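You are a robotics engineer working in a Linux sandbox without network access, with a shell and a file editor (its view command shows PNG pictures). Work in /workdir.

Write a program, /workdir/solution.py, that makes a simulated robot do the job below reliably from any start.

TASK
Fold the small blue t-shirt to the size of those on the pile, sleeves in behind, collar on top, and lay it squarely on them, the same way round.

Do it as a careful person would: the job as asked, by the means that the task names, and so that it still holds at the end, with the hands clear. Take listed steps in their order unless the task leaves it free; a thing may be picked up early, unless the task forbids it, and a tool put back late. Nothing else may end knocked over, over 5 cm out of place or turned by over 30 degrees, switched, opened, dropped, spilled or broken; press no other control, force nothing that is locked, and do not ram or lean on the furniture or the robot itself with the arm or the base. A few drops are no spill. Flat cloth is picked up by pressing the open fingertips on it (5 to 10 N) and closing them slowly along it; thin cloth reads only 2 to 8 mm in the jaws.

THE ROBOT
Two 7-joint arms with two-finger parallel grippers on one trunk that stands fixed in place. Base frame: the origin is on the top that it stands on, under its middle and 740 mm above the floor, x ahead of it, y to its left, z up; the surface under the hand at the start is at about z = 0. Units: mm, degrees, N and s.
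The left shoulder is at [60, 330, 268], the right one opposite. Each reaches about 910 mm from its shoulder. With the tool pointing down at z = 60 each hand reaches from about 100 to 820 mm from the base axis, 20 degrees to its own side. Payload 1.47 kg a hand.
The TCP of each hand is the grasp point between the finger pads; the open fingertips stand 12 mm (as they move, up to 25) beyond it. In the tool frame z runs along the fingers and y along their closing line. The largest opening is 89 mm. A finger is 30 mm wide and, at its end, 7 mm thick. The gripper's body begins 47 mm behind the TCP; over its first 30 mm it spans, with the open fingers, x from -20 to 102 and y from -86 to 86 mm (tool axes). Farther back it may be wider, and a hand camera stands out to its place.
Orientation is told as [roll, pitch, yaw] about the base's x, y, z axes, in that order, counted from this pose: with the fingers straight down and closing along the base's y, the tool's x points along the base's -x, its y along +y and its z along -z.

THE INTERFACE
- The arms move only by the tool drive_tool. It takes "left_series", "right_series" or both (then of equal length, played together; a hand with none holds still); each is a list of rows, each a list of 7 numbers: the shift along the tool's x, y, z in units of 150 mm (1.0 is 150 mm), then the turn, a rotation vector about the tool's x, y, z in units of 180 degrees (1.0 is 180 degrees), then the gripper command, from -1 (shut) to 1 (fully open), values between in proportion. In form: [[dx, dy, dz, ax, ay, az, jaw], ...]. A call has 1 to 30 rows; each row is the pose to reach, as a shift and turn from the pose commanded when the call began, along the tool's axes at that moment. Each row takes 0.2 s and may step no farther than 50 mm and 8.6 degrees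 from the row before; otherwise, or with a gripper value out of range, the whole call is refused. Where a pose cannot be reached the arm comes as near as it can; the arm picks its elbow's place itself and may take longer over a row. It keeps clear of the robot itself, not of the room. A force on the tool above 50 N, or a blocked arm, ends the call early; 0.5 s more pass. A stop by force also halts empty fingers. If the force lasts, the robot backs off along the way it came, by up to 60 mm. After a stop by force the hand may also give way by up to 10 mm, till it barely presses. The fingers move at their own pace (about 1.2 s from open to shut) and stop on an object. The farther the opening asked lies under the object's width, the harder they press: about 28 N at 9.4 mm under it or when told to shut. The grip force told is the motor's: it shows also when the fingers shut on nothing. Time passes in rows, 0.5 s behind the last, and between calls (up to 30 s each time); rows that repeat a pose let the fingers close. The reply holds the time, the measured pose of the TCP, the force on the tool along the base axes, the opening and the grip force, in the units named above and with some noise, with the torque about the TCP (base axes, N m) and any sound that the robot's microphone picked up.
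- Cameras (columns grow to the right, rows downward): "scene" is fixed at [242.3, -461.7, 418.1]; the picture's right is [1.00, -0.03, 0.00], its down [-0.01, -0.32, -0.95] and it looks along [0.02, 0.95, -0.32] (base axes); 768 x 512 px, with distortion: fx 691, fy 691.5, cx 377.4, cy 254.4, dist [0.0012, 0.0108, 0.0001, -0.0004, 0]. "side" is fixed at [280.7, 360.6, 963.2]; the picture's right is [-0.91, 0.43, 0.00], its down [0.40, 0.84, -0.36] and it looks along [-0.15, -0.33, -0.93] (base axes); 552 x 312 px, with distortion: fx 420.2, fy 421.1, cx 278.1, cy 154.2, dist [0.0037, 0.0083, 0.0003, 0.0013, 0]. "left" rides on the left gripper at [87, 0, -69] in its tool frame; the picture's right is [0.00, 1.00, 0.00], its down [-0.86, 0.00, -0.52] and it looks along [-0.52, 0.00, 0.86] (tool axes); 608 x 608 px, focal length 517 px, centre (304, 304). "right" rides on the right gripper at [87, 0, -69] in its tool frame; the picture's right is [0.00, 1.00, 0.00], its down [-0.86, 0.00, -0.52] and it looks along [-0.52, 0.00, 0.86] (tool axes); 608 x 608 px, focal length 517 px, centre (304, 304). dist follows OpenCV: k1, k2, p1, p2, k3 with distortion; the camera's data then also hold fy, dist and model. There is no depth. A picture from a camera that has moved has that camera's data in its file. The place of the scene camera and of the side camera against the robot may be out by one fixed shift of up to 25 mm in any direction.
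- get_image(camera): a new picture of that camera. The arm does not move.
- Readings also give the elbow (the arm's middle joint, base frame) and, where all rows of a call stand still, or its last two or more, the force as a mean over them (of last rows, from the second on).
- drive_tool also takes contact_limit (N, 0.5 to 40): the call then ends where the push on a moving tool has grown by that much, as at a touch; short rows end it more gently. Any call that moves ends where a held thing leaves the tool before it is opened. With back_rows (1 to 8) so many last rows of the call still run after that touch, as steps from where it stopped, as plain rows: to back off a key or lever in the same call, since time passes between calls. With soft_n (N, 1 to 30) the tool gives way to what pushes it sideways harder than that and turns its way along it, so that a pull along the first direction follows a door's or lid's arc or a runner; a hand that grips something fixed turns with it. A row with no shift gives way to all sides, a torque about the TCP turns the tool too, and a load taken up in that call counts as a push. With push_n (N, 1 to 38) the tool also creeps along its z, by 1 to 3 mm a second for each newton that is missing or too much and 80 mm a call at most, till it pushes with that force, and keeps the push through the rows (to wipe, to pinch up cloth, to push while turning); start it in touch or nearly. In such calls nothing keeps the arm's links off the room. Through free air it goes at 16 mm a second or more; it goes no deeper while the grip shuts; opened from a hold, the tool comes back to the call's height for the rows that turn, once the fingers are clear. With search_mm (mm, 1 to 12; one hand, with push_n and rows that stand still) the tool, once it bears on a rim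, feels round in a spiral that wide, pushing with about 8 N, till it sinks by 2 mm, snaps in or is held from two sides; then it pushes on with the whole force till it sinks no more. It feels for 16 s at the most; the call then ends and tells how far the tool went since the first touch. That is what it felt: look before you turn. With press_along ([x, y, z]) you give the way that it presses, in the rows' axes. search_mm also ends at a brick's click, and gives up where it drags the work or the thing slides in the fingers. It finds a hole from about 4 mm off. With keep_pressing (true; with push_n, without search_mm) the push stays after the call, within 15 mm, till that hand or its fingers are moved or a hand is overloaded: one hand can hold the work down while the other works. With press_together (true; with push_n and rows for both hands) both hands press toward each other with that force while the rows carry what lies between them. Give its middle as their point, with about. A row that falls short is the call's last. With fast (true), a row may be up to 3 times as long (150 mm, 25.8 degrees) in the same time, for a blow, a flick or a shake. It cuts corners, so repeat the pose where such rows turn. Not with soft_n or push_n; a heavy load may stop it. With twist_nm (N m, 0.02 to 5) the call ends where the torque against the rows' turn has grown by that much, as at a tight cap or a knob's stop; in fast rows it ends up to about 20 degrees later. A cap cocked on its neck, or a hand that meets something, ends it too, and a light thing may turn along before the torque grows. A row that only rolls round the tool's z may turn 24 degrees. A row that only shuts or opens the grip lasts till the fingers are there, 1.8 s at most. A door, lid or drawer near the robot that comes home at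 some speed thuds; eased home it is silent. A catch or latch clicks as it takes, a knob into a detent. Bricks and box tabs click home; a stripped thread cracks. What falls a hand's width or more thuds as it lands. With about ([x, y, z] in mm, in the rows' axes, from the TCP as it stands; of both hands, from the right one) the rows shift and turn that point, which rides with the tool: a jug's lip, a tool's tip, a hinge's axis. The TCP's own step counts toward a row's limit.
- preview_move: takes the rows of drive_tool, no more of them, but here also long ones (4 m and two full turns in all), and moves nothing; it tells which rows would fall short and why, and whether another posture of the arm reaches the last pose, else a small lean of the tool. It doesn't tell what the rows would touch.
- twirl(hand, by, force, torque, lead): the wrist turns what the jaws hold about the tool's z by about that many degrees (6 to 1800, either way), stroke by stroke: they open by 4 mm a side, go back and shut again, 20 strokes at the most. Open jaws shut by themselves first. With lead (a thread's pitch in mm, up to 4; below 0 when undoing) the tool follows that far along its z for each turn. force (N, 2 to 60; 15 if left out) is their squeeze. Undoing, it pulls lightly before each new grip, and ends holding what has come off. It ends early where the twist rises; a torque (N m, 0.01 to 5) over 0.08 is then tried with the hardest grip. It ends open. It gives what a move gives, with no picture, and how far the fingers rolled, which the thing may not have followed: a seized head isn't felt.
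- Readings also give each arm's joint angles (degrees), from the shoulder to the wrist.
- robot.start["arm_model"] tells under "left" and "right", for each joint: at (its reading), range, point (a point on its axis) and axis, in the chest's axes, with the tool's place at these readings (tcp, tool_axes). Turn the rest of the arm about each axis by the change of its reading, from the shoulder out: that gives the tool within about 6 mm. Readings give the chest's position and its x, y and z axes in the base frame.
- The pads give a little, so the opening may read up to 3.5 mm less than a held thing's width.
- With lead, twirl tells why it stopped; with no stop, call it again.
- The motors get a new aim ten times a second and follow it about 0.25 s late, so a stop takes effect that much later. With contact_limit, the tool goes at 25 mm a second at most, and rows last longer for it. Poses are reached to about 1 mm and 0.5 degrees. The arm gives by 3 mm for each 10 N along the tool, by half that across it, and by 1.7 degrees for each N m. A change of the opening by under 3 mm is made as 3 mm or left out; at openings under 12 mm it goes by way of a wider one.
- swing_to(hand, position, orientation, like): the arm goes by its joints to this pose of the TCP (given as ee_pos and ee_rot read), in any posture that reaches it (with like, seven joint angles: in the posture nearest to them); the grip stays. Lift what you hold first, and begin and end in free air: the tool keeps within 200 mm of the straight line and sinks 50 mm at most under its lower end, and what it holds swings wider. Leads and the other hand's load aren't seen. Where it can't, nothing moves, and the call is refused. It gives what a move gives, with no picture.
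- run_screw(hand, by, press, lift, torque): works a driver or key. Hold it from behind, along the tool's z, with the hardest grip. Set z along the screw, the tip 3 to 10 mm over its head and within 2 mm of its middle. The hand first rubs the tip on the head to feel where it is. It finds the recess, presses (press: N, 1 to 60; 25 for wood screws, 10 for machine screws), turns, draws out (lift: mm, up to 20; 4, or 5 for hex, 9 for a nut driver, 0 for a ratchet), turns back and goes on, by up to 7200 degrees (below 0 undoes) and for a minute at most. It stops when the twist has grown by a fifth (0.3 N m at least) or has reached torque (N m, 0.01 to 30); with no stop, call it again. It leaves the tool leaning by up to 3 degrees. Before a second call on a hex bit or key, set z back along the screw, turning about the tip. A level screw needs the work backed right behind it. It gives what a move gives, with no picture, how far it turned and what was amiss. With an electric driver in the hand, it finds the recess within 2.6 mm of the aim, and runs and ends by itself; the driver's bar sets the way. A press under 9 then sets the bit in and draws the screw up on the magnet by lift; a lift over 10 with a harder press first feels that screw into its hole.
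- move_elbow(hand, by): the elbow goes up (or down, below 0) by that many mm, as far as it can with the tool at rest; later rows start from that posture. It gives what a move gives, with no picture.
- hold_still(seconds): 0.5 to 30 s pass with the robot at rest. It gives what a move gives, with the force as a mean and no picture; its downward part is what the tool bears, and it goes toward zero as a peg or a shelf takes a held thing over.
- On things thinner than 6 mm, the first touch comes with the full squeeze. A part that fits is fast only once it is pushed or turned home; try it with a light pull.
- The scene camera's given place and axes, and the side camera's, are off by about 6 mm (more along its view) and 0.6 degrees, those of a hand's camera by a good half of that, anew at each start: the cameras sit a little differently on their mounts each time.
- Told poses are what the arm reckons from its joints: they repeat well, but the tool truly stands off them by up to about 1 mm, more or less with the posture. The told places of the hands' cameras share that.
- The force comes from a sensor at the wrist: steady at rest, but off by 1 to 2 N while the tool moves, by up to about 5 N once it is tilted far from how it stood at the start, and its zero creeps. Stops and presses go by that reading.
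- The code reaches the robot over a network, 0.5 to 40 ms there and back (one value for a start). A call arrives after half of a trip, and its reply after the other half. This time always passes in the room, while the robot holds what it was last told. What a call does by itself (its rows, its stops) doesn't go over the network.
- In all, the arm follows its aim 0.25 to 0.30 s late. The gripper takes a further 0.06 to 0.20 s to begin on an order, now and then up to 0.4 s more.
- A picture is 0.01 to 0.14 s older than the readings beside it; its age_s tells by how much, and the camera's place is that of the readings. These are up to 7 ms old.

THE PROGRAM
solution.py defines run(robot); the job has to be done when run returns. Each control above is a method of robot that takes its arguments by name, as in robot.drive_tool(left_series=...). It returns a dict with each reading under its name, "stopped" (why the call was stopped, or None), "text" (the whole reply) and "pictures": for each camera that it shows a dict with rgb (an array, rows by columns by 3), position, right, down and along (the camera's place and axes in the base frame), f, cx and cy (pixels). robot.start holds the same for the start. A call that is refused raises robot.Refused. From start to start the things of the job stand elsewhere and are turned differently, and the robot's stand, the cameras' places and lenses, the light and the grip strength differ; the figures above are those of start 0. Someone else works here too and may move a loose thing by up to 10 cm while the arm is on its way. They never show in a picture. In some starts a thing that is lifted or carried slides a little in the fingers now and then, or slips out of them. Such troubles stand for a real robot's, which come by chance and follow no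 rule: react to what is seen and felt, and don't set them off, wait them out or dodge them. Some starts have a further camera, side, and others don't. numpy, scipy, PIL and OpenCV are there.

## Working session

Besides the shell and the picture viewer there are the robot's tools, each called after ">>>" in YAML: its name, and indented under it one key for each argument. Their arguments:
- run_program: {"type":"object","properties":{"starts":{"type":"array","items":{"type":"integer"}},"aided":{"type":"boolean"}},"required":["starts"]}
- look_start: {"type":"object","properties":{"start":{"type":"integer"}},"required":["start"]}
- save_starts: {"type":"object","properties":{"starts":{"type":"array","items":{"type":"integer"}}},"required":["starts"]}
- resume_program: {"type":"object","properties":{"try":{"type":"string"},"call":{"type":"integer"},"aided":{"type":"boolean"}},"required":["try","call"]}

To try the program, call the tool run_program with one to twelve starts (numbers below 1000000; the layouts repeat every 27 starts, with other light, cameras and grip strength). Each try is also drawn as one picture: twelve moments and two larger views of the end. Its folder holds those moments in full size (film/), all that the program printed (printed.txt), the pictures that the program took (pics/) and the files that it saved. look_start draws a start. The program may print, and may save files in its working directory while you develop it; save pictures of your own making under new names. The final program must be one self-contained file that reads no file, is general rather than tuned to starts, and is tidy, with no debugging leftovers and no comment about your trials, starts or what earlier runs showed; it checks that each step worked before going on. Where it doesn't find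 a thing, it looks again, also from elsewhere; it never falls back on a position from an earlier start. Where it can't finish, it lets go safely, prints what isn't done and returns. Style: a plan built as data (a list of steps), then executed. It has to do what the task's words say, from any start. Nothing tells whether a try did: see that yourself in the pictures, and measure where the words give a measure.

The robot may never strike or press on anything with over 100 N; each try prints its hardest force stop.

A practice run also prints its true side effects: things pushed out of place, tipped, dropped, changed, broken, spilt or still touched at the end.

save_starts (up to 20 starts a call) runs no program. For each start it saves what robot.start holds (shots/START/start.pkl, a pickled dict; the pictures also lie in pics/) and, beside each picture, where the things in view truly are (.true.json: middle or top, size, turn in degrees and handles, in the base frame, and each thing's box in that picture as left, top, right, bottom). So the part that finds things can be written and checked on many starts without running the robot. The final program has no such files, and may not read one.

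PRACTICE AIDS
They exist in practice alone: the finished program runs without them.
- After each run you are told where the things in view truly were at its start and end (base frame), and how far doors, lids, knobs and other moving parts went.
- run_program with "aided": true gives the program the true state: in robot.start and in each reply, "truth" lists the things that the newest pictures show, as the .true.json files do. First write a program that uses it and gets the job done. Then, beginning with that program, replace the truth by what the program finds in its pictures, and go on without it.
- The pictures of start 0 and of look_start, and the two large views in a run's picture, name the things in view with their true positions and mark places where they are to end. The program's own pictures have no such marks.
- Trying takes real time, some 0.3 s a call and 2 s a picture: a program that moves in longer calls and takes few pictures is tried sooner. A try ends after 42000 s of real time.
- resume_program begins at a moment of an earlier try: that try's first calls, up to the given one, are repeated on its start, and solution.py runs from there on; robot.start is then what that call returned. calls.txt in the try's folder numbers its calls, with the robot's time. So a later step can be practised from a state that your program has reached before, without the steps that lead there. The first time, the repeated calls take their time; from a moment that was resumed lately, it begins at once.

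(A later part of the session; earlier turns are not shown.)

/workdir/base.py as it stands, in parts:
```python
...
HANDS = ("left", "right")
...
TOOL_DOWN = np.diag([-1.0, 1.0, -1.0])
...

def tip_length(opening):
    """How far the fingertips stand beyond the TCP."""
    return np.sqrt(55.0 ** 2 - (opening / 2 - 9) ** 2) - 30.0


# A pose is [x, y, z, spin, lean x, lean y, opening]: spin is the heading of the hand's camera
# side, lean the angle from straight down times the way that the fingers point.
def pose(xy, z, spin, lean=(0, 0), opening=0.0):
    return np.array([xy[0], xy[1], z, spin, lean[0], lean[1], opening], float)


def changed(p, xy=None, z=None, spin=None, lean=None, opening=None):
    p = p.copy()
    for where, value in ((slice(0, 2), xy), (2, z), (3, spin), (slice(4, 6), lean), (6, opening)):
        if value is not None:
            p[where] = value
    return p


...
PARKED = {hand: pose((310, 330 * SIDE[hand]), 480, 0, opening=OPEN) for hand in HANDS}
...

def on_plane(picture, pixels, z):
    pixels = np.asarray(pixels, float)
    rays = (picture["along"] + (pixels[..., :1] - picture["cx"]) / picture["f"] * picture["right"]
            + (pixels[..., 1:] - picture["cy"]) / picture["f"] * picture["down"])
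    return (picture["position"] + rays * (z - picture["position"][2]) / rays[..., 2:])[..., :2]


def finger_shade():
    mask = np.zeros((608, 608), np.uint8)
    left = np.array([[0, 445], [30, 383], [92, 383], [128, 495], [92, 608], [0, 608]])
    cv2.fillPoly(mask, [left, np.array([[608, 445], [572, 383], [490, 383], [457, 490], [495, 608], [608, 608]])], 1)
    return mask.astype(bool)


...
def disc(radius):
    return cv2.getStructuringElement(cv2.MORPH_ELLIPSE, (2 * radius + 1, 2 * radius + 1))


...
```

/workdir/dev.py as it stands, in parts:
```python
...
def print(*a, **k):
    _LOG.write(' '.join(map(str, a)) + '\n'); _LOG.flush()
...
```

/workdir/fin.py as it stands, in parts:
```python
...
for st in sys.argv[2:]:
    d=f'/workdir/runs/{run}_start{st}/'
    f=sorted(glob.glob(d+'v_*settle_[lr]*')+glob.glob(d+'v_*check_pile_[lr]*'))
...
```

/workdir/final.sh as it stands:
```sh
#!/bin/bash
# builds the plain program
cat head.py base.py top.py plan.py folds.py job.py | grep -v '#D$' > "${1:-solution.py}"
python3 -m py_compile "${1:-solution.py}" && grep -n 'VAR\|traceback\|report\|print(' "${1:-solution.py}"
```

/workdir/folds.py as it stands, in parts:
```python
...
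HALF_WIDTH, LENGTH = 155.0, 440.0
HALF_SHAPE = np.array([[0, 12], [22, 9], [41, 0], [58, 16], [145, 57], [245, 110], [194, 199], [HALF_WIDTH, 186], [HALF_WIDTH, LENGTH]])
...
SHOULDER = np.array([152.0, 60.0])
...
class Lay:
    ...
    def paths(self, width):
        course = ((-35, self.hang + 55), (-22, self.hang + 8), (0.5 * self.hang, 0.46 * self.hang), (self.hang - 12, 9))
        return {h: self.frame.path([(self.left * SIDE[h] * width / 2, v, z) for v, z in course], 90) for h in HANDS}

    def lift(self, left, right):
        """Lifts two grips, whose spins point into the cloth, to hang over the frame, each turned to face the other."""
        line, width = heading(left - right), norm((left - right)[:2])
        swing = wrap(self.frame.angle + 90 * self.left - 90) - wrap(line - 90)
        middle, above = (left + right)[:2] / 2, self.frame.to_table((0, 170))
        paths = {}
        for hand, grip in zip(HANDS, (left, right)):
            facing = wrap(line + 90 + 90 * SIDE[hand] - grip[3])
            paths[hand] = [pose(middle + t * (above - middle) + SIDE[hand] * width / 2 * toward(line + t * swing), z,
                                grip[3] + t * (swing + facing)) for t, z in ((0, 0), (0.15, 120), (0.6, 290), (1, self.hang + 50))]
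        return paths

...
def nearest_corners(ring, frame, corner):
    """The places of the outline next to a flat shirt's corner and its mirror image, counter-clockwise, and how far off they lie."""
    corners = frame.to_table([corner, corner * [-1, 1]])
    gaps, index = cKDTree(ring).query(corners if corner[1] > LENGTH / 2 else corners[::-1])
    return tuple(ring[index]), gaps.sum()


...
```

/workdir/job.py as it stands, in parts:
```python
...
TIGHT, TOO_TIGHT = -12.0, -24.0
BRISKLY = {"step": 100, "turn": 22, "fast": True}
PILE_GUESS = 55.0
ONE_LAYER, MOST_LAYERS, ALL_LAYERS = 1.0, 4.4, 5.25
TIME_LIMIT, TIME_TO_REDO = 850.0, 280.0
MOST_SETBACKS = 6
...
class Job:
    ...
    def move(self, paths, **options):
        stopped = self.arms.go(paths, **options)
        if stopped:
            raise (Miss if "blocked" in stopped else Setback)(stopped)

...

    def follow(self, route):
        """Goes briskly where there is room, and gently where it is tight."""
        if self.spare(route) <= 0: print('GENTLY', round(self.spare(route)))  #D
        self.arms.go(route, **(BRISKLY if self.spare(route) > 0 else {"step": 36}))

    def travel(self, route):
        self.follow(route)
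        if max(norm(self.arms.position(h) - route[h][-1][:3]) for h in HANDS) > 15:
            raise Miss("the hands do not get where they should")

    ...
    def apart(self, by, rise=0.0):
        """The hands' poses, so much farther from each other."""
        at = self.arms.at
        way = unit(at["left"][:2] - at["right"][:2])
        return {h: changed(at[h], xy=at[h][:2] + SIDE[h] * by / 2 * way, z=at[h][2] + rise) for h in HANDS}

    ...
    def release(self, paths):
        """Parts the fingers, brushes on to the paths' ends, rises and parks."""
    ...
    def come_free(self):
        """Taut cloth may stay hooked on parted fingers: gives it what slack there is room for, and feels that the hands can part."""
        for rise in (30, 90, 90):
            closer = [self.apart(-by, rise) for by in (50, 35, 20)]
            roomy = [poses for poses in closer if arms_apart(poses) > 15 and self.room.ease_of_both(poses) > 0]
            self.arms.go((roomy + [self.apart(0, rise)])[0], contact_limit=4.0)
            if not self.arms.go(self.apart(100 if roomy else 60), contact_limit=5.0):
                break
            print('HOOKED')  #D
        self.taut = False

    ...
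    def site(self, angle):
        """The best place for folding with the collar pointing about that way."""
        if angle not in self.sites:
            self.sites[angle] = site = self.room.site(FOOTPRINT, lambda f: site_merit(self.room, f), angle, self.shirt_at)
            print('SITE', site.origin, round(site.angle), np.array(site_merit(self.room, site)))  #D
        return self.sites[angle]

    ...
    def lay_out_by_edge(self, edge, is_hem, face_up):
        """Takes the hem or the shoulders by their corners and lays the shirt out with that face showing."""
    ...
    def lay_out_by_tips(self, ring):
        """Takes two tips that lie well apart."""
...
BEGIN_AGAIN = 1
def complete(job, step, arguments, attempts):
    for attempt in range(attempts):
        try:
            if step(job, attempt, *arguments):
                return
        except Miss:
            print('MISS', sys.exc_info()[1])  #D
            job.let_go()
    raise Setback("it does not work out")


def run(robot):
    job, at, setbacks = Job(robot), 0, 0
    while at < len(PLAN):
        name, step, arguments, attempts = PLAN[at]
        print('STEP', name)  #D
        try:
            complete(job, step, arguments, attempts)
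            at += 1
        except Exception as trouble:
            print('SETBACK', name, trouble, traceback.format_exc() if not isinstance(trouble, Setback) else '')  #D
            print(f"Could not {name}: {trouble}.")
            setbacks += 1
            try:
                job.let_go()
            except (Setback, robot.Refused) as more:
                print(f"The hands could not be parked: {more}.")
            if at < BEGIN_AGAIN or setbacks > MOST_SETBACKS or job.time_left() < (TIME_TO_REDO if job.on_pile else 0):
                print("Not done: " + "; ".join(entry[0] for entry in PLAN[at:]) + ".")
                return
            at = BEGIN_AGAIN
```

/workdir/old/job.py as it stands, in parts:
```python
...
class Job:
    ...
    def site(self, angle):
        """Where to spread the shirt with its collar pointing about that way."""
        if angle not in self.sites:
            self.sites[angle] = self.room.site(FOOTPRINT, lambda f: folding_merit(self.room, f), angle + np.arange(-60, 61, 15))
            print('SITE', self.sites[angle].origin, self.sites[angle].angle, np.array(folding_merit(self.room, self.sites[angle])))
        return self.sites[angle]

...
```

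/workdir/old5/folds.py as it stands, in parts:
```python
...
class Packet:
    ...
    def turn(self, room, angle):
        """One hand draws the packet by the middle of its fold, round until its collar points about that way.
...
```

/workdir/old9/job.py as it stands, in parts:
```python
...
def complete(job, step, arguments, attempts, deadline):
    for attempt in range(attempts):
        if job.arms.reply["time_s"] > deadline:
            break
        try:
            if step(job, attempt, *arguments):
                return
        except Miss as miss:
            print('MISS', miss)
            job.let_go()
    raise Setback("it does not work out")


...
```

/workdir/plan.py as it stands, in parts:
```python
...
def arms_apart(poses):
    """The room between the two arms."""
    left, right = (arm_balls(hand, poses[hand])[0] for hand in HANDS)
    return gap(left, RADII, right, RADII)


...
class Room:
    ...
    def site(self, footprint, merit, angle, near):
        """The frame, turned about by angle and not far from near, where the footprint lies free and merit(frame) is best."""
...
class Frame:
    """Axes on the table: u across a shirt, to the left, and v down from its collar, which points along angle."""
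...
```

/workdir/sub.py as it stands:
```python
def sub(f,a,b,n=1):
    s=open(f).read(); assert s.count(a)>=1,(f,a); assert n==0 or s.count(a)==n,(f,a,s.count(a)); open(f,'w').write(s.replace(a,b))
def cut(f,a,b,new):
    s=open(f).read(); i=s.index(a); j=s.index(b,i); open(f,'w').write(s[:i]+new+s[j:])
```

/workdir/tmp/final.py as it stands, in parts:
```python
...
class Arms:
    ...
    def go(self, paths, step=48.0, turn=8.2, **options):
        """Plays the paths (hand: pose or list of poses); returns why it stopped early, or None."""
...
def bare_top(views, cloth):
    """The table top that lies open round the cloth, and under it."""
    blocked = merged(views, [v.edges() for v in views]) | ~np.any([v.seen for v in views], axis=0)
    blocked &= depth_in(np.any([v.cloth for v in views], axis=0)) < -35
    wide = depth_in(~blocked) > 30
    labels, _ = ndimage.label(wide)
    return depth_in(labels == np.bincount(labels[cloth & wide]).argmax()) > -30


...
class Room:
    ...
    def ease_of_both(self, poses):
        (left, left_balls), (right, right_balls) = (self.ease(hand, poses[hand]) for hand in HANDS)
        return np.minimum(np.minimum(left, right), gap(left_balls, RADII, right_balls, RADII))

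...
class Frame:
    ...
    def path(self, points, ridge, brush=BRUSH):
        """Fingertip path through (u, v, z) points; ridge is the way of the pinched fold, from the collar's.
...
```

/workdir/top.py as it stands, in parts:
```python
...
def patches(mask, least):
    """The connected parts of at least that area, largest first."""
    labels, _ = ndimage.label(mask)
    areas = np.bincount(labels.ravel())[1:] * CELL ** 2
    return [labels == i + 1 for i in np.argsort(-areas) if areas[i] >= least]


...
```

```bash
cd /workdir && cat > tmp/e38.py <<'E'
import sys; sys.path.insert(0,'/workdir')
from sub import *
sub('job.py','''            closer = [self.apart(-by, rise) for by in (50, 35, 20)]
            roomy = [poses for poses in closer if arms_apart(poses) > 15 and self.room.ease_of_both(poses) > 0]
            self.arms.go((roomy + [self.apart(0, rise)])[0], contact_limit=4.0)
            if not self.arms.go(self.apart(100 if roomy else 60), contact_limit=5.0):
''','''            slack = next((by for by in (50, 35, 20) if arms_apart(self.apart(-by, rise)) > 15), 0)
            self.arms.go(self.apart(-slack, rise), contact_limit=4.0)
            if not self.arms.go(self.apart(slack + 50), contact_limit=5.0):
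''')
cut('job.py','    def follow(self, route):','    def travel(self, route):','''    def follow(self, route):
        """Goes briskly where there is room, gently where it is tight, and feels its way where the arms may touch."""
        spare = self.spare(route)
        if spare <= 0: print('GENTLY', round(spare))  #D
        self.arms.go(route, **(BRISKLY if spare > 0 else GENTLY if spare > TIGHT else FEELING))

''')
sub('job.py','''"fast": True}
''','''"fast": True}
GENTLY = {"step": 36}
FEELING = {"step": 36, "contact_limit": 10.0}
''')
sub('job.py','''        except Miss:
            print('MISS', sys.exc_info()[1])  #D
''','''        except Miss as miss:
            print('MISS', miss)  #D
            print(f"Trying again: {miss}.")
''')
sub('job.py','''            at = BEGIN_AGAIN
''','''            at = BEGIN_AGAIN
    print("The shirt lies folded on the pile.")
''')
E
python3 tmp/e38.py && ./final.sh tmp/final.py; awk 'length>130{print FILENAME":"FNR": "length}' tmp/final.py; wc tmp/final.py; python3 -m pyflakes tmp/final.py 2>&1 | head; cat fin.py; cat runs/023_start161/pics/002_left.json; ls runs/023_start161/pics | tail -8; grep -h '^GENTLY' runs/02[0-3]*/log.txt | sort | uniq -c
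```

```text
1562:            print(f"Trying again: {miss}.")
1575:            print(f"Could not {name}: {trouble}.")
1580:                print(f"The hands could not be parked: {more}.")
1582:                print("Not done: " + "; ".join(entry[0] for entry in PLAN[at:]) + ".")
1585:    print("The shirt lies folded on the pile.")
tmp/final.py:78: 131
tmp/final.py:373: 136
tmp/final.py:593: 136
tmp/final.py:631: 131
tmp/final.py:775: 143
tmp/final.py:829: 132
tmp/final.py:966: 134
tmp/final.py:1030: 132
tmp/final.py:1156: 133
tmp/final.py:1226: 132
tmp/final.py:1281: 134
tmp/final.py:1335: 137
tmp/final.py:1344: 138
tmp/final.py:1397: 136
tmp/final.py:1414: 143
tmp/final.py:1485: 133
 1585 10224 80696 tmp/final.py
python3.13: No module named pyflakes
"""fin.py RUN starts: every picture of the shirt on the pile, in the pile's frame"""
import sys,glob,pickle
from stg import *
run=sys.argv[1]; rows=[]
for st in sys.argv[2:]:
    d=f'/workdir/runs/{run}_start{st}/'
    f=sorted(glob.glob(d+'v_*settle_[lr]*')+glob.glob(d+'v_*check_pile_[lr]*'))
    if not f: continue
    l=[x for x in open(d+'log.txt') if x.startswith('PILE')][0]; m=re.findall(r'-?[\d.]+',l); c=np.array([float(m[0]),float(m[1])]); ang=float(m[2])
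    for ff in f:
        P=pickle.load(open(ff,'rb')); s=1.0
        im=crop(P,c+toward(ang)*25,(190,150),s,80,ang)
        H,W=im.shape[:2]; H+=50*s
        for a,b,col in((229/2,189/2,(255,0,0)),(229/2+25,189/2+25,(255,128,0))): cv2.rectangle(im,(int(W/2-b*s),int(H/2-a*s)),(int(W/2+b*s),int(H/2+a*s)),col,1)
        cv2.putText(im,st+' '+ff.split('/')[-1][2:5],(4,16),0,0.6,(255,0,0),2); rows.append(im)
while len(rows)%6: rows.append(rows[0]*0)
cv2.imwrite('/workdir/tmp/s.png',np.vstack([np.hstack(rows[i:i+6]) for i in range(0,len(rows),6)])[...,::-1])
{"position": [379.6, 299.3, 680.1], "right": [-0.0012, -1.0, -0.0009], "down": [-1.0, 0.0012, 0.0022], "along": [-0.0022, 0.0009, -1.0], "f": 516.9, "cx": 304.0, "cy": 304.0, "age_s": 0.039}142_right.json
142_right.png
152_scene.json
152_scene.png
160_right.json
160_right.png
161_scene.json
161_scene.png
      3 GENTLY -1
      1 GENTLY -12
      1 GENTLY -13
      1 GENTLY -65
      1 GENTLY -7
      1 GENTLY -9
```

```bash
cd /workdir && awk 'length>130 && !/#D$/{print FILENAME":"FNR": "$0}' base.py top.py plan.py folds.py job.py; python3 - <<'E'
import ast,collections,re
s=open('/workdir/tmp/final.py').read(); t=ast.parse(s)
names=collections.Counter(re.findall(r'[A-Za-z_]\w*',s))
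defs=set()
for n in ast.walk(t):
    if isinstance(n,(ast.FunctionDef,ast.ClassDef)): defs.add(n.name)
    if isinstance(n,ast.Name) and isinstance(n.ctx,ast.Store): defs.add(n.id)
    if isinstance(n,ast.Attribute) and isinstance(n.ctx,ast.Store): defs.add(n.attr)
    if isinstance(n,ast.alias): defs.add(n.asname or n.name)
    if isinstance(n,ast.arg): defs.add(n.arg)
print([d for d in defs if names[d]<2])
for f in ast.walk(t):
    if isinstance(f,ast.FunctionDef):
        st={n.id for n in ast.walk(f) if isinstance(n,ast.Name) and isinstance(n.ctx,ast.Store)}; ld={n.id for n in ast.walk(f) if isinstance(n,ast.Name) and isinstance(n.ctx,ast.Load)}
        u=(st|{a.arg for a in f.args.args})-ld-{'_','self'}
        if u: print(f.name,u)
E
```

```text
base.py:71:     turn = Rotation.from_rotvec(np.c_[flat[:, 5], -flat[:, 4], zero]) * Rotation.from_rotvec(np.c_[zero, zero, flat[:, 3] + np.pi])
top.py:122:     """The table top that lies open round the cloth, and under it; thin marks on it are grain or shadows, broadest next to the trunk."""
folds.py:6: HALF_SHAPE = np.array([[0, 12], [22, 9], [41, 0], [58, 16], [145, 57], [245, 110], [194, 199], [HALF_WIDTH, 186], [HALF_WIDTH, LENGTH]])
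folds.py:44:                                 grip[3] + t * (swing + facing)) for t, z in ((0, 0), (0.15, 120), (0.6, 290), (1, self.hang + 50))]
folds.py:188:         course = [(start, z + hang + 53), (start + 12, z + hang - 14 - min(short, 50)), (0.48 * end, z + 0.62 * (hang - short)), (end, z + 20)]
folds.py:242:     """The places of the outline next to a flat shirt's corner and its mirror image, counter-clockwise, and how far off they lie."""
job.py:28:         logo = patches(ndimage.binary_fill_holes(cv2.morphologyEx(view.logo(patch).astype(np.uint8), cv2.MORPH_CLOSE, disc(4))), 1200)
job.py:93:         routes += [[{**at, h: PARKED[h]}, PARKED, goals] for h in HANDS] + [[PARKED, {**PARKED, h: goals[h]}, goals] for h in HANDS]
job.py:224:         """Taut cloth may stay hooked on parted fingers: gives it what slack there is room for, and feels that the hands can part."""
job.py:295:         """The pile next to xy, or None. The first time, its height is measured by how its print shifts from one view to another."""
job.py:352:             ends = [(*nearest_corners(ring, match, corner), is_hem) for corner, is_hem in ((HALF_SHAPE[-1], True), (SHOULDER, False))]
job.py:409:         path = [pose(xy, z, ridge), pose(xy, z + 330, ridge)] + Frame(site, ridge - 90).path([(0, 0, z + 330), (0, 30, 40)], 90, brush=5)
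job.py:418:         self.move({h: [changed(self.arms.at[h], xy=wide[h][:2] + [40, 0], z=420, spin=0.6 * self.arms.at[h][3]), wide[h]] for h in HANDS},
job.py:474:         if not (any(self.lay_out_by_edge(*edge, face_up) for face_up in (False, True) for edge in edges) or self.lay_out_by_tips(ring)):
job.py:492:             self.release({hand: np.array(path[1:]) + np.r_[self.arms.at[hand][:2] - path[1][:2], np.zeros(5)] for hand, path in paths.items()})
job.py:567:         """The way for both hands, upright if they can; where one cannot follow to the end, they lay the shirt short of its place."""
['tip_length', 'on_plane']
site {'site'}
clear_pile {'attempt'}
turn_round {'attempt'}
```

```bash
cd /workdir && grep -ln 'on_plane\|tip_length' *.py tmp/*.py | tr '\n' ' '; cat stg.py; cat > tmp/e39.py <<'E'
import sys; sys.path.insert(0,'/workdir')
from sub import *
s=open('base.py').read()
a=s[s.index('def tip_length'):s.index('# A pose is')]; b=s[s.index('def on_plane'):s.index('def finger_shade')]
mark=lambda t:''.join(l+'  #D\n' if l.strip() else '#D\n' for l in t.split('\n')[:-1])
sub('base.py',a,mark(a).replace('"""  #D','"""  #D')); sub('base.py',b,mark(b))
sub('base.py','''    turn = Rotation.from_rotvec(np.c_[flat[:, 5], -flat[:, 4], zero]) * Rotation.from_rotvec(np.c_[zero, zero, flat[:, 3] + np.pi])
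    return (turn.as_matrix() @ TOOL_DOWN)''','''    lean = Rotation.from_rotvec(np.c_[flat[:, 5], -flat[:, 4], zero])
    spin = Rotation.from_rotvec(np.c_[zero, zero, flat[:, 3] + np.pi])
    return ((lean * spin).as_matrix() @ TOOL_DOWN)''')
sub('top.py','''and under it; thin marks on it are grain or shadows, broadest next to the trunk."""''','''and under it.

    Thin marks on it are grain or shadows, which are broadest next to the trunk."""''')
sub('folds.py','''[245, 110], [194, 199], [HALF_WIDTH, 186], [HALF_WIDTH, LENGTH]])''','''[245, 110], [194, 199],
                       [HALF_WIDTH, 186], [HALF_WIDTH, LENGTH]])''')
sub('folds.py','''        paths = {}
        for hand, grip in zip(HANDS, (left, right)):''','''        paths, course = {}, ((0, 0), (0.15, 120), (0.6, 290), (1, self.hang + 50))
        for hand, grip in zip(HANDS, (left, right)):''')
sub('folds.py','for t, z in ((0, 0), (0.15, 120), (0.6, 290), (1, self.hang + 50))]','for t, z in course]')
sub('folds.py','''min(short, 50)), (0.48 * end''','''min(short, 50)),
                  (0.48 * end''')
sub('folds.py','''The places of the outline next to a flat shirt's corner and its mirror image, counter-clockwise, and how far off they lie.''','''The outline's places next to a flat shirt's corner and its mirror image, counter-clockwise, and how far off they lie.''')
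sub('job.py','''        logo = patches(ndimage.binary_fill_holes(cv2.morphologyEx(view.logo(patch).astype(np.uint8), cv2.MORPH_CLOSE, disc(4))), 1200)
''','''        pale = cv2.morphologyEx(view.logo(patch).astype(np.uint8), cv2.MORPH_CLOSE, disc(4))
        logo = patches(ndimage.binary_fill_holes(pale), 1200)
''')
sub('job.py','''PARKED, goals] for h in HANDS] + [[PARKED, {**PARKED''','''PARKED, goals] for h in HANDS]
        routes += [[PARKED, {**PARKED''')
sub('job.py','''Taut cloth may stay hooked on parted fingers: gives it what slack there is room for, and feels that the hands can part.''','''Taut cloth may stay hooked on the fingers: slackens it as far as there is room, and feels that the hands can part.''')
sub('job.py','''The pile next to xy, or None. The first time, its height is measured by how its print shifts from one view to another.''','''The pile next to xy, or None. The first time, its height is measured by how its print shifts between two views.''')
sub('job.py','''            ends = [(*nearest_corners(ring, match, corner), is_hem) for corner, is_hem in ((HALF_SHAPE[-1], True), (SHOULDER, False))]
''','''            ends = [(*nearest_corners(ring, match, HALF_SHAPE[-1]), True), (*nearest_corners(ring, match, SHOULDER), False)]
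''')
sub('job.py','''        path = [pose(xy, z, ridge), pose(xy, z + 330, ridge)] + Frame(site, ridge - 90).path([(0, 0, z + 330), (0, 30, 40)], 90, brush=5)
''','''        path = [pose(xy, z, ridge), pose(xy, z + 330, ridge)]
        path += Frame(site, ridge - 90).path([(0, 0, z + 330), (0, 30, 40)], 90, brush=5)
''')
sub('job.py','''        self.move({h: [changed(self.arms.at[h], xy=wide[h][:2] + [40, 0], z=420, spin=0.6 * self.arms.at[h][3]), wide[h]] for h in HANDS},
                  step=90, turn=20, fast=True)
''','''        halfway = {h: changed(at, xy=wide[h][:2] + [40, 0], z=420, spin=0.6 * at[3]) for h, at in self.arms.at.items()}
        self.move({h: [halfway[h], wide[h]] for h in HANDS}, step=90, turn=20, fast=True)
''')
sub('job.py','''        if not (any(self.lay_out_by_edge(*edge, face_up) for face_up in (False, True) for edge in edges) or self.lay_out_by_tips(ring)):
''','''        laid = any(self.lay_out_by_edge(*edge, face_up) for face_up in (False, True) for edge in edges)
        if not laid and not self.lay_out_by_tips(ring):
''')
sub('job.py','''            self.release({hand: np.array(path[1:]) + np.r_[self.arms.at[hand][:2] - path[1][:2], np.zeros(5)] for hand, path in paths.items()})
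''','''            early = {hand: self.arms.at[hand][:2] - path[1][:2] for hand, path in paths.items()}
            self.release({hand: [changed(p, xy=p[:2] + early[hand]) for p in path[1:]] for hand, path in paths.items()})
''')
sub('job.py','''The way for both hands, upright if they can; where one cannot follow to the end, they lay the shirt short of its place.''','''The way for both hands, upright if they can; where one cannot follow to the end, they stop short of the place.''')
sub('job.py','self.sites[angle] = site = self.room.site(','self.sites[angle] = self.room.site(')
sub('job.py',"            print('SITE', site.origin","            site = self.sites[angle]; print('SITE', site.origin")
E
python3 tmp/e39.py && ./final.sh tmp/final.py; awk 'length>130{print FILENAME":"FNR": "length}' tmp/final.py; grep -n -B3 -A3 'A pose is\|def finger_shade' tmp/final.py; ./mk.sh base.py top.py plan.py folds.py job.py var.py && (python3 tmp/t5.py 5 16 > tmp/o1.txt 2>&1 & python3 tmp/t5.py 11 13 > tmp/o2.txt 2>&1; wait; cat tmp/o1.txt tmp/o2.txt); grep -l 'CRASH\|Traceback' tmp/log{5,16,11,13}.txt
```

```text
base.py e4.py ex.py solution.py stg.py tmp/final.py tmp/sol_012.py tmp/t4.py """stg.py RUN first last scale starts...: the shirt after each step in its own metric crop (rows = starts)"""
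import sys,glob,pickle
exec(open('/workdir/base.py').read())
def crop(P,c,half,s,z=6,ang=0):
    v,u=np.indices((int(2*half[0]*s),int(2*half[1]*s)))
    xy=c+turned(np.dstack([half[0]-v/s,half[1]-u/s]),ang)
    im=cv2.remap(P['rgb'],project(P,np.dstack([xy,u*0+z])).astype(np.float32),None,cv2.INTER_CUBIC)
    im=(255*np.clip(im/255.*1.3,0,1)**0.85).astype(np.uint8)
    for t in P.get('truth') or []:
        if t['name'].startswith('small'):
            for p,l in zip(t['own_corners']+[t['neck']],'hHsSN'):
                d=turned(np.array(p[:2])-c,-ang); q=(int((half[1]-d[1])*s),int((half[0]-d[0])*s)); cv2.circle(im,q,2,(255,255,0),-1); cv2.putText(im,l,(q[0]+3,q[1]),0,0.4,(255,255,0),1)
    return im
def centre(P):
    b,br=blueness(P['rgb'],1); m=((b>0.1)&~FINGERS&(br>25)).astype(np.uint8); l,n=ndimage.label(cv2.morphologyEx(m,cv2.MORPH_OPEN,disc(3)))
    i=min(range(1,n+1),key=lambda i:norm(np.array(ndimage.center_of_mass(l==i))-304)+(1e3 if (l==i).sum()<4000 else 0)); pts=on_plane(P,np.argwhere(l==i)[:,::-1],5); return (pts.min(0)+pts.max(0))/2
if __name__=='__main__':
    run,a,b,s=sys.argv[1],int(sys.argv[2]),int(sys.argv[3]),float(sys.argv[4]); rows=[]
    for st in sys.argv[5:]:
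        fs=sorted(glob.glob(f'/workdir/runs/{run}_start{st}/v_*find_shirt*'))[a:b]; ims=[]
        for f in fs:
            P=pickle.load(open(f,'rb')); im=crop(P,centre(P),(255,255),s); cv2.putText(im,f"{st} #{f.split('/')[-1][2:5]}",(4,14),0,0.5,(255,0,0),1); ims.append(im)
        ims+=[np.zeros((int(510*s),int(510*s),3),np.uint8)]*(b-a-len(ims)); rows.append(np.hstack(ims))
    cv2.imwrite('/workdir/tmp/s.png',np.vstack(rows)[...,::-1])
1560:            print(f"Trying again: {miss}.")
1573:            print(f"Could not {name}: {trouble}.")
1578:                print(f"The hands could not be parked: {more}.")
1580:                print("Not done: " + "; ".join(entry[0] for entry in PLAN[at:]) + ".")
1583:    print("The shirt lies folded on the pile.")
51-    return np.asarray(v, float) @ np.array([[c, s], [-s, c]])
52-
53-
54:# A pose is [x, y, z, spin, lean x, lean y, opening]: spin is the heading of the hand's camera
55-# side, lean the angle from straight down times the way that the fingers point.
56-
57-def pose(xy, z, spin, lean=(0, 0), opening=0.0):
--
221-                     picture["cy"] + picture["f"] * (d @ picture["down"]) / depth], -1)
222-
223-
224:def finger_shade():
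225-    mask = np.zeros((608, 608), np.uint8)
226-    left = np.array([[0, 445], [30, 383], [92, 383], [128, 495], [92, 608], [0, 608]])
227-    cv2.fillPoly(mask, [left, np.array([[608, 445], [572, 383], [490, 383], [457, 490], [495, 608], [608, 608]])], 1)
5 cpu 84 sim 147 F:3 L:4.0 F:3 L:4.0 N:-176 N:-175 N:-170 N:-170 F:22 F:9 F:15 F:22 F:2 F:2 F:2 F:slack ['SITE [657.5 239.5] -19 [11.4  8.9  0.  13.3]']
16 cpu 81 sim 149 F:1 L:1.221 F:1 L:2.957 F:21 F:8 F:12 F:22 F:5 F:5 F:5 F:slack ['SITE [618.4 188.2] 14 [ 8.6  6.9 20.9  6.4]']
11 cpu 91 sim 167 F:8 L:7.75 F:8 L:7.75 F:-10 N:-266 N:-260 N:-249 N:-249 F:14 F:25 F:25 F:1 F:22 F:5 F:5 F:5 F:slack ['SITE [622.2 188.8] -42 [15.8  1.4  0.   0. ]']
13 cpu 84 sim 146 F:4 L:4.0 F:4 L:4.0 N:-115 N:-116 N:-111 N:-113 F:22 F:12 F:15 F:18 F:5 F:5 F:5 F:slack ['SITE [667.4 206.9] -15 [12.   8.9  0.  15. ]']
```

```bash
cd /workdir && ./final.sh && mkdir -p old13 && cp head.py base.py top.py plan.py folds.py job.py solution.py old13/ && wc solution.py && python3 -c "import ast;ast.parse(open('solution.py').read())" && grep -n "#D\|open(\|imwrite\|pickle\|truth" solution.py | head; cat final.sh; cat fin.py
```

```text
1560:            print(f"Trying again: {miss}.")
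1573:            print(f"Could not {name}: {trouble}.")
1578:                print(f"The hands could not be parked: {more}.")
1580:                print("Not done: " + "; ".join(entry[0] for entry in PLAN[at:]) + ".")
1583:    print("The shirt lies folded on the pile.")
 1583 10185 80418 solution.py
923:def lying_open(patch, frame):
1378:        self.frame, misfit = lying_open(self.patch, match)
1401:        self.frame = lying_open(self.patch, self.frame)[0]
#!/bin/bash
# builds the plain program
cat head.py base.py top.py plan.py folds.py job.py | grep -v '#D$' > "${1:-solution.py}"
python3 -m py_compile "${1:-solution.py}" && grep -n 'VAR\|traceback\|report\|print(' "${1:-solution.py}"
"""fin.py RUN starts: every picture of the shirt on the pile, in the pile's frame"""
import sys,glob,pickle
from stg import *
run=sys.argv[1]; rows=[]
for st in sys.argv[2:]:
    d=f'/workdir/runs/{run}_start{st}/'
    f=sorted(glob.glob(d+'v_*settle_[lr]*')+glob.glob(d+'v_*check_pile_[lr]*'))
    if not f: continue
    l=[x for x in open(d+'log.txt') if x.startswith('PILE')][0]; m=re.findall(r'-?[\d.]+',l); c=np.array([float(m[0]),float(m[1])]); ang=float(m[2])
    for ff in f:
        P=pickle.load(open(ff,'rb')); s=1.0
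        im=crop(P,c+toward(ang)*25,(190,150),s,80,ang)
        H,W=im.shape[:2]; H+=50*s
        for a,b,col in((229/2,189/2,(255,0,0)),(229/2+25,189/2+25,(255,128,0))): cv2.rectangle(im,(int(W/2-b*s),int(H/2-a*s)),(int(W/2+b*s),int(H/2+a*s)),col,1)
        cv2.putText(im,st+' '+ff.split('/')[-1][2:5],(4,16),0,0.6,(255,0,0),2); rows.append(im)
while len(rows)%6: rows.append(rows[0]*0)
cv2.imwrite('/workdir/tmp/s.png',np.vstack([np.hstack(rows[i:i+6]) for i in range(0,len(rows),6)])[...,::-1])
```

>>> run_program:
  starts: [167,168,169,170,172,173,174,175,176,178,191,193]

```text
start 167: the program ran to its end; ended at 871 s after 456 calls; force stops 0; side effects: none; picture: runs/024_start167/film.png
truly, at the start (base frame, mm): small blue t-shirt middle [401.0, 285.0, 26.0], its own corners (two of the hem, then the upper outer ends) [[419.0, 282.0, 1.0], [374.0, 331.0, 1.0], [344.0, 361.0, 5.0], [481.0, 228.0, 1.0]], the middle of its top edge [375.0, 397.0, 1.0], 24% lying open; folded blue t-shirt middle [231.0, 9.0, 52.0], turned -117.0 degrees; folded blue t-shirt middle [236.0, 15.0, 31.0], turned -116.0 degrees; folded blue t-shirt middle [228.0, 12.0, 10.0], turned -118.0 degrees
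truly, at the end (base frame, mm): small blue t-shirt middle [379.0, 345.0, 13.0], its own corners (two of the hem, then the upper outer ends) [[257.0, 185.0, 6.0], [385.0, 185.0, 2.0], [377.0, 402.0, 1.0], [523.0, 341.0, 11.0]], the middle of its top edge [352.0, 527.0, 7.0], 51% lying open
Could not draw it into place: the shirt is creased.
Could not fold the hem up: the folded shirt is out of shape.
Trying again: the fingers catch too little cloth.
Could not spread the shirt out face down: there is no room to lay the shirt out.
Could not spread the shirt out face down: there is no room to lay the shirt out.
Trying again: the hands do not get where they should.
Trying again: the hands do not get where they should.
Trying again: the hands do not get where they should.
Trying again: the hands do not get where they should.
Could not spread the shirt out face down: the time is up.
Not done: spread the shirt out face down; draw the sleeves out; fold one side and its sleeve in; fold the other side and its sleeve in; fold the hem up; turn the folded shirt round; lay the shirt on the pile; draw it into place.

start 168: the program ran to its end; ended at 225 s after 139 calls; force stops 0; side effects: none; picture: runs/024_start168/film.png
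truly, at the start (base frame, mm): small blue t-shirt middle [298.0, 57.0, 26.0], its own corners (two of the hem, then the upper outer ends) [[316.0, 53.0, 1.0], [273.0, 105.0, 1.0], [246.0, 137.0, 5.0], [375.0, -4.0, 1.0]], the middle of its top edge [278.0, 171.0, 1.0], 24% lying open; folded blue t-shirt middle [335.0, -256.0, 52.0], turned -78.0 degrees; folded blue t-shirt middle [341.0, -245.0, 31.0], turned -76.0 degrees; folded blue t-shirt middle [337.0, -252.0, 10.0], turned -79.0 degrees
truly, at the end (base frame, mm): small blue t-shirt middle [327.0, -263.0, 78.0], its own corners (two of the hem, then the upper outer ends) [[398.0, -201.0, 67.0], [418.0, -275.0, 71.0], [365.0, -228.0, 81.0], [367.0, -265.0, 72.0]], the middle of its top edge [443.0, -241.0, 64.0], 26% lying open; folded blue t-shirt middle [335.0, -256.0, 52.0], turned -78.0 degrees
The shirt lies folded on the pile.

start 169: the program ran to its end; ended at 589 s after 380 calls; force stops 0; side effects: none; picture: runs/024_start169/film.png
truly, at the start (base frame, mm): small blue t-shirt middle [333.0, 174.0, 26.0], its own corners (two of the hem, then the upper outer ends) [[349.0, 164.0, 1.0], [327.0, 227.0, 1.0], [312.0, 266.0, 5.0], [384.0, 89.0, 1.0]], the middle of its top edge [354.0, 287.0, 1.0], 24% lying open; clothes basket middle [454.0, 610.0, 25.0], turned -90.0 degrees; folded blue t-shirt middle [336.0, -209.0, 52.0], turned -109.0 degrees; folded blue t-shirt middle [342.0, -208.0, 31.0], turned -108.0 degrees; washing powder box middle [699.0, 620.0, 65.0], turned -85.0 degrees; folded blue t-shirt middle [334.0, -211.0, 10.0], turned -110.0 degrees
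truly, at the end (base frame, mm): small blue t-shirt middle [319.0, -199.0, 75.0], its own corners (two of the hem, then the upper outer ends) [[430.0, -133.0, 36.0], [370.0, -293.0, 73.0], [372.0, -194.0, 75.0], [349.0, -114.0, 64.0]], the middle of its top edge [433.0, -233.0, 64.0], 32% lying open; folded blue t-shirt middle [336.0, -209.0, 52.0], turned -109.0 degrees
Could not draw it into place: the shirt is too large.
The shirt lies folded on the pile.

start 170: the program ran to its end; ended at 266 s after 172 calls; force stops 0; side effects: none; picture: runs/024_start170/film.png
truly, at the start (base frame, mm): small blue t-shirt middle [296.0, 68.0, 26.0], its own corners (two of the hem, then the upper outer ends) [[313.0, 60.0, 1.0], [284.0, 120.0, 1.0], [266.0, 158.0, 5.0], [355.0, -11.0, 1.0]], the middle of its top edge [306.0, 183.0, 1.0], 23% lying open; folded blue t-shirt middle [448.0, -291.0, 52.0], turned -113.0 degrees; folded blue t-shirt middle [454.0, -287.0, 31.0], turned -112.0 degrees; folded blue t-shirt middle [446.0, -289.0, 10.0], turned -115.0 degrees; clothes basket middle [454.0, 510.0, 25.0], turned -90.0 degrees
truly, at the end (base frame, mm): small blue t-shirt middle [438.0, -277.0, 77.0], its own corners (two of the hem, then the upper outer ends) [[552.0, -234.0, 78.0], [494.0, -357.0, 67.0], [479.0, -262.0, 95.0], [463.0, -318.0, 82.0]], the middle of its top edge [553.0, -321.0, 64.0], 29% lying open
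Trying again: the fingers catch too little cloth.
The shirt lies folded on the pile.

start 172: the program ran to its end; ended at 571 s after 361 calls; force stops 0; side effects: none; picture: runs/024_start172/film.png
truly, at the start (base frame, mm): small blue t-shirt middle [346.0, -134.0, 26.0], its own corners (two of the hem, then the upper outer ends) [[360.0, -147.0, 1.0], [351.0, -81.0, 1.0], [346.0, -39.0, 5.0], [378.0, -227.0, 1.0]], the middle of its top edge [391.0, -28.0, 1.0], 24% lying open; folded blue t-shirt middle [232.0, -480.0, 52.0], turned -89.0 degrees; folded blue t-shirt middle [240.0, -474.0, 31.0], turned -88.0 degrees; folded blue t-shirt middle [232.0, -482.0, 10.0], turned -91.0 degrees; clothes basket middle [454.0, 310.0, 25.0], turned -90.0 degrees; washing powder box middle [699.0, 320.0, 65.0], turned -85.0 degrees
truly, at the end (base frame, mm): small blue t-shirt middle [212.0, -485.0, 78.0], its own corners (two of the hem, then the upper outer ends) [[284.0, -427.0, 66.0], [320.0, -562.0, 72.0], [250.0, -526.0, 83.0], [194.0, -460.0, 82.0]], the middle of its top edge [325.0, -467.0, 64.0], 28% lying open
Trying again: the fingers catch too little cloth.
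Could not draw it into place: the shirt is creased.
The shirt lies folded on the pile.

start 173: the program ran to its end; ended at 795 s after 466 calls; force stops 0; side effects: none; picture: runs/024_start173/film.png
truly, at the start (base frame, mm): small blue t-shirt middle [419.0, 197.0, 26.0], its own corners (two of the hem, then the upper outer ends) [[433.0, 184.0, 1.0], [425.0, 250.0, 1.0], [419.0, 292.0, 5.0], [450.0, 104.0, 1.0]], the middle of its top edge [465.0, 303.0, 1.0], 24% lying open; folded blue t-shirt middle [410.0, -46.0, 52.0], turned -93.0 degrees; folded blue t-shirt middle [415.0, -43.0, 31.0], turned -92.0 degrees; folded blue t-shirt middle [409.0, -51.0, 10.0], turned -94.0 degrees; clothes basket middle [454.0, 710.0, 25.0], turned -90.0 degrees
truly, at the end (base frame, mm): small blue t-shirt middle [399.0, -52.0, 75.0], its own corners (two of the hem, then the upper outer ends) [[479.0, 12.0, 72.0], [465.0, -144.0, 66.0], [441.0, -71.0, 71.0], [442.0, 64.0, 70.0]], the middle of its top edge [522.0, -60.0, 64.0], 32% lying open
Trying again: the fingers catch too little cloth.
Could not draw it into place: the shirt lies askew.
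Trying again: the hands do not get where they should.
Could not draw it into place: the shirt is creased.
Not done: draw it into place.

start 174: the program ran to its end; ended at 486 s after 310 calls; force stops 0; side effects: none; picture: runs/024_start174/film.png
truly, at the start (base frame, mm): small blue t-shirt middle [313.0, -3.0, 26.0], its own corners (two of the hem, then the upper outer ends) [[331.0, -7.0, 1.0], [289.0, 45.0, 1.0], [262.0, 77.0, 5.0], [389.0, -65.0, 1.0]], the middle of its top edge [295.0, 111.0, 1.0], 24% lying open; folded blue t-shirt middle [290.0, -360.0, 52.0], turned -77.0 degrees; folded blue t-shirt middle [296.0, -350.0, 31.0], turned -76.0 degrees; folded blue t-shirt middle [292.0, -356.0, 10.0], turned -79.0 degrees
truly, at the end (base frame, mm): small blue t-shirt middle [277.0, -362.0, 78.0], its own corners (two of the hem, then the upper outer ends) [[351.0, -253.0, 66.0], [375.0, -383.0, 68.0], [343.0, -355.0, 91.0], [314.0, -362.0, 67.0]], the middle of its top edge [381.0, -335.0, 64.0], 27% lying open; folded blue t-shirt middle [290.0, -360.0, 52.0], turned -77.0 degrees; folded blue t-shirt middle [296.0, -350.0, 31.0], turned -76.0 degrees
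Could not fold the hem up: the folded shirt is out of shape.
The shirt lies folded on the pile.

start 175: the program ran to its end; ended at 547 s after 328 calls; force stops 0; side effects: none; picture: runs/024_start175/film.png
truly, at the start (base frame, mm): small blue t-shirt middle [337.0, 72.0, 26.0], its own corners (two of the hem, then the upper outer ends) [[353.0, 62.0, 1.0], [330.0, 125.0, 1.0], [315.0, 164.0, 5.0], [389.0, -12.0, 1.0]], the middle of its top edge [357.0, 185.0, 1.0], 24% lying open; folded blue t-shirt middle [444.0, -165.0, 52.0], turned -73.0 degrees; folded blue t-shirt middle [449.0, -158.0, 31.0], turned -72.0 degrees; folded blue t-shirt middle [446.0, -164.0, 10.0], turned -74.0 degrees; clothes basket middle [454.0, 610.0, 25.0], turned -90.0 degrees
truly, at the end (base frame, mm): small blue t-shirt middle [422.0, -165.0, 77.0], its own corners (two of the hem, then the upper outer ends) [[508.0, -111.0, 66.0], [553.0, -248.0, 69.0], [422.0, -153.0, 81.0], [448.0, -196.0, 67.0]], the middle of its top edge [529.0, -125.0, 64.0], 29% lying open
Could not draw it into place: the shirt is creased.
The shirt lies folded on the pile.

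start 176: the program ran to its end; ended at 202 s after 146 calls; force stops 0; side effects: none; picture: runs/024_start176/film.png
truly, at the start (base frame, mm): small blue t-shirt middle [309.0, 172.0, 26.0], its own corners (two of the hem, then the upper outer ends) [[325.0, 160.0, 1.0], [306.0, 225.0, 1.0], [293.0, 265.0, 5.0], [355.0, 84.0, 1.0]], the middle of its top edge [337.0, 283.0, 1.0], 23% lying open; folded blue t-shirt middle [290.0, -307.0, 52.0], turned -65.0 degrees; folded blue t-shirt middle [292.0, -305.0, 31.0], turned -64.0 degrees; folded blue t-shirt middle [290.0, -312.0, 10.0], turned -66.0 degrees
truly, at the end (base frame, mm): small blue t-shirt middle [276.0, -308.0, 76.0], its own corners (two of the hem, then the upper outer ends) [[343.0, -211.0, 67.0], [366.0, -312.0, 76.0], [304.0, -288.0, 80.0], [312.0, -315.0, 76.0]], the middle of its top edge [376.0, -252.0, 64.0], 28% lying open; folded blue t-shirt middle [290.0, -307.0, 52.0], turned -65.0 degrees
Trying again: the fingers catch too little cloth.
The shirt lies folded on the pile.

start 178: the program ran to its end; ended at 863 s after 539 calls; force stops 1, the hardest at 90 N; side effects: none; picture: runs/024_start178/film.png
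truly, at the start (base frame, mm): small blue t-shirt middle [298.0, 129.0, 26.0], its own corners (two of the hem, then the upper outer ends) [[317.0, 124.0, 1.0], [275.0, 177.0, 1.0], [249.0, 210.0, 5.0], [374.0, 65.0, 1.0]], the middle of its top edge [282.0, 243.0, 1.0], 24% lying open; folded blue t-shirt middle [418.0, -180.0, 52.0], turned -69.0 degrees; folded blue t-shirt middle [422.0, -176.0, 31.0], turned -68.0 degrees; folded blue t-shirt middle [419.0, -181.0, 10.0], turned -71.0 degrees; clothes basket middle [454.0, 660.0, 25.0], turned -90.0 degrees
truly, at the end (base frame, mm): small blue t-shirt middle [405.0, -186.0, 75.0], its own corners (two of the hem, then the upper outer ends) [[462.0, -48.0, 46.0], [487.0, -221.0, 70.0], [424.0, -131.0, 74.0], [430.0, -241.0, 90.0]], the middle of its top edge [513.0, -135.0, 64.0], 30% lying open
Could not fold the hem up: stopped in row 1 (left hand): the force on the tool passed its limit at 90 N (the readings are from after the stop) (hand on the other arm); the commanded pose is now the measured one.
Trying again: the fingers catch too little cloth.
Could not draw it into place: a part of the shirt sticks out.
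The shirt lies folded on the pile.

start 191: the program ran to its end; ended at 229 s after 127 calls; force stops 0; side effects: none; picture: runs/024_start191/film.png
truly, at the start (base frame, mm): small blue t-shirt middle [351.0, -131.0, 26.0], its own corners (two of the hem, then the upper outer ends) [[367.0, -141.0, 1.0], [345.0, -78.0, 1.0], [330.0, -39.0, 5.0], [402.0, -216.0, 1.0]], the middle of its top edge [372.0, -18.0, 1.0], 23% lying open; folded blue t-shirt middle [227.0, -549.0, 52.0], turned -69.0 degrees; folded blue t-shirt middle [231.0, -545.0, 31.0], turned -68.0 degrees; folded blue t-shirt middle [228.0, -551.0, 10.0], turned -71.0 degrees
truly, at the end (base frame, mm): small blue t-shirt middle [217.0, -553.0, 80.0], its own corners (two of the hem, then the upper outer ends) [[269.0, -509.0, 70.0], [296.0, -575.0, 67.0], [294.0, -549.0, 63.0], [256.0, -555.0, 84.0]], the middle of its top edge [302.0, -502.0, 64.0], 27% lying open
The shirt lies folded on the pile.

start 193: the program ran to its end; ended at 776 s after 467 calls; force stops 0; side effects: none; picture: runs/024_start193/film.png
truly, at the start (base frame, mm): small blue t-shirt middle [369.0, -155.0, 26.0], its own corners (two of the hem, then the upper outer ends) [[387.0, -161.0, 1.0], [351.0, -105.0, 1.0], [328.0, -69.0, 5.0], [438.0, -226.0, 1.0]], the middle of its top edge [364.0, -40.0, 1.0], 24% lying open; folded blue t-shirt middle [276.0, -517.0, 52.0], turned -105.0 degrees; folded blue t-shirt middle [282.0, -518.0, 31.0], turned -104.0 degrees; folded blue t-shirt middle [274.0, -521.0, 10.0], turned -107.0 degrees
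truly, at the end (base frame, mm): small blue t-shirt middle [258.0, -509.0, 77.0], its own corners (two of the hem, then the upper outer ends) [[353.0, -506.0, 69.0], [347.0, -599.0, 72.0], [305.0, -507.0, 76.0], [274.0, -479.0, 96.0]], the middle of its top edge [367.0, -533.0, 65.0], 28% lying open
Could not fold the hem up: the folded shirt is out of shape.
Could not draw it into place: the shirt is creased.
Trying again: the fingers catch too little cloth.
The shirt lies folded on the pile.
```

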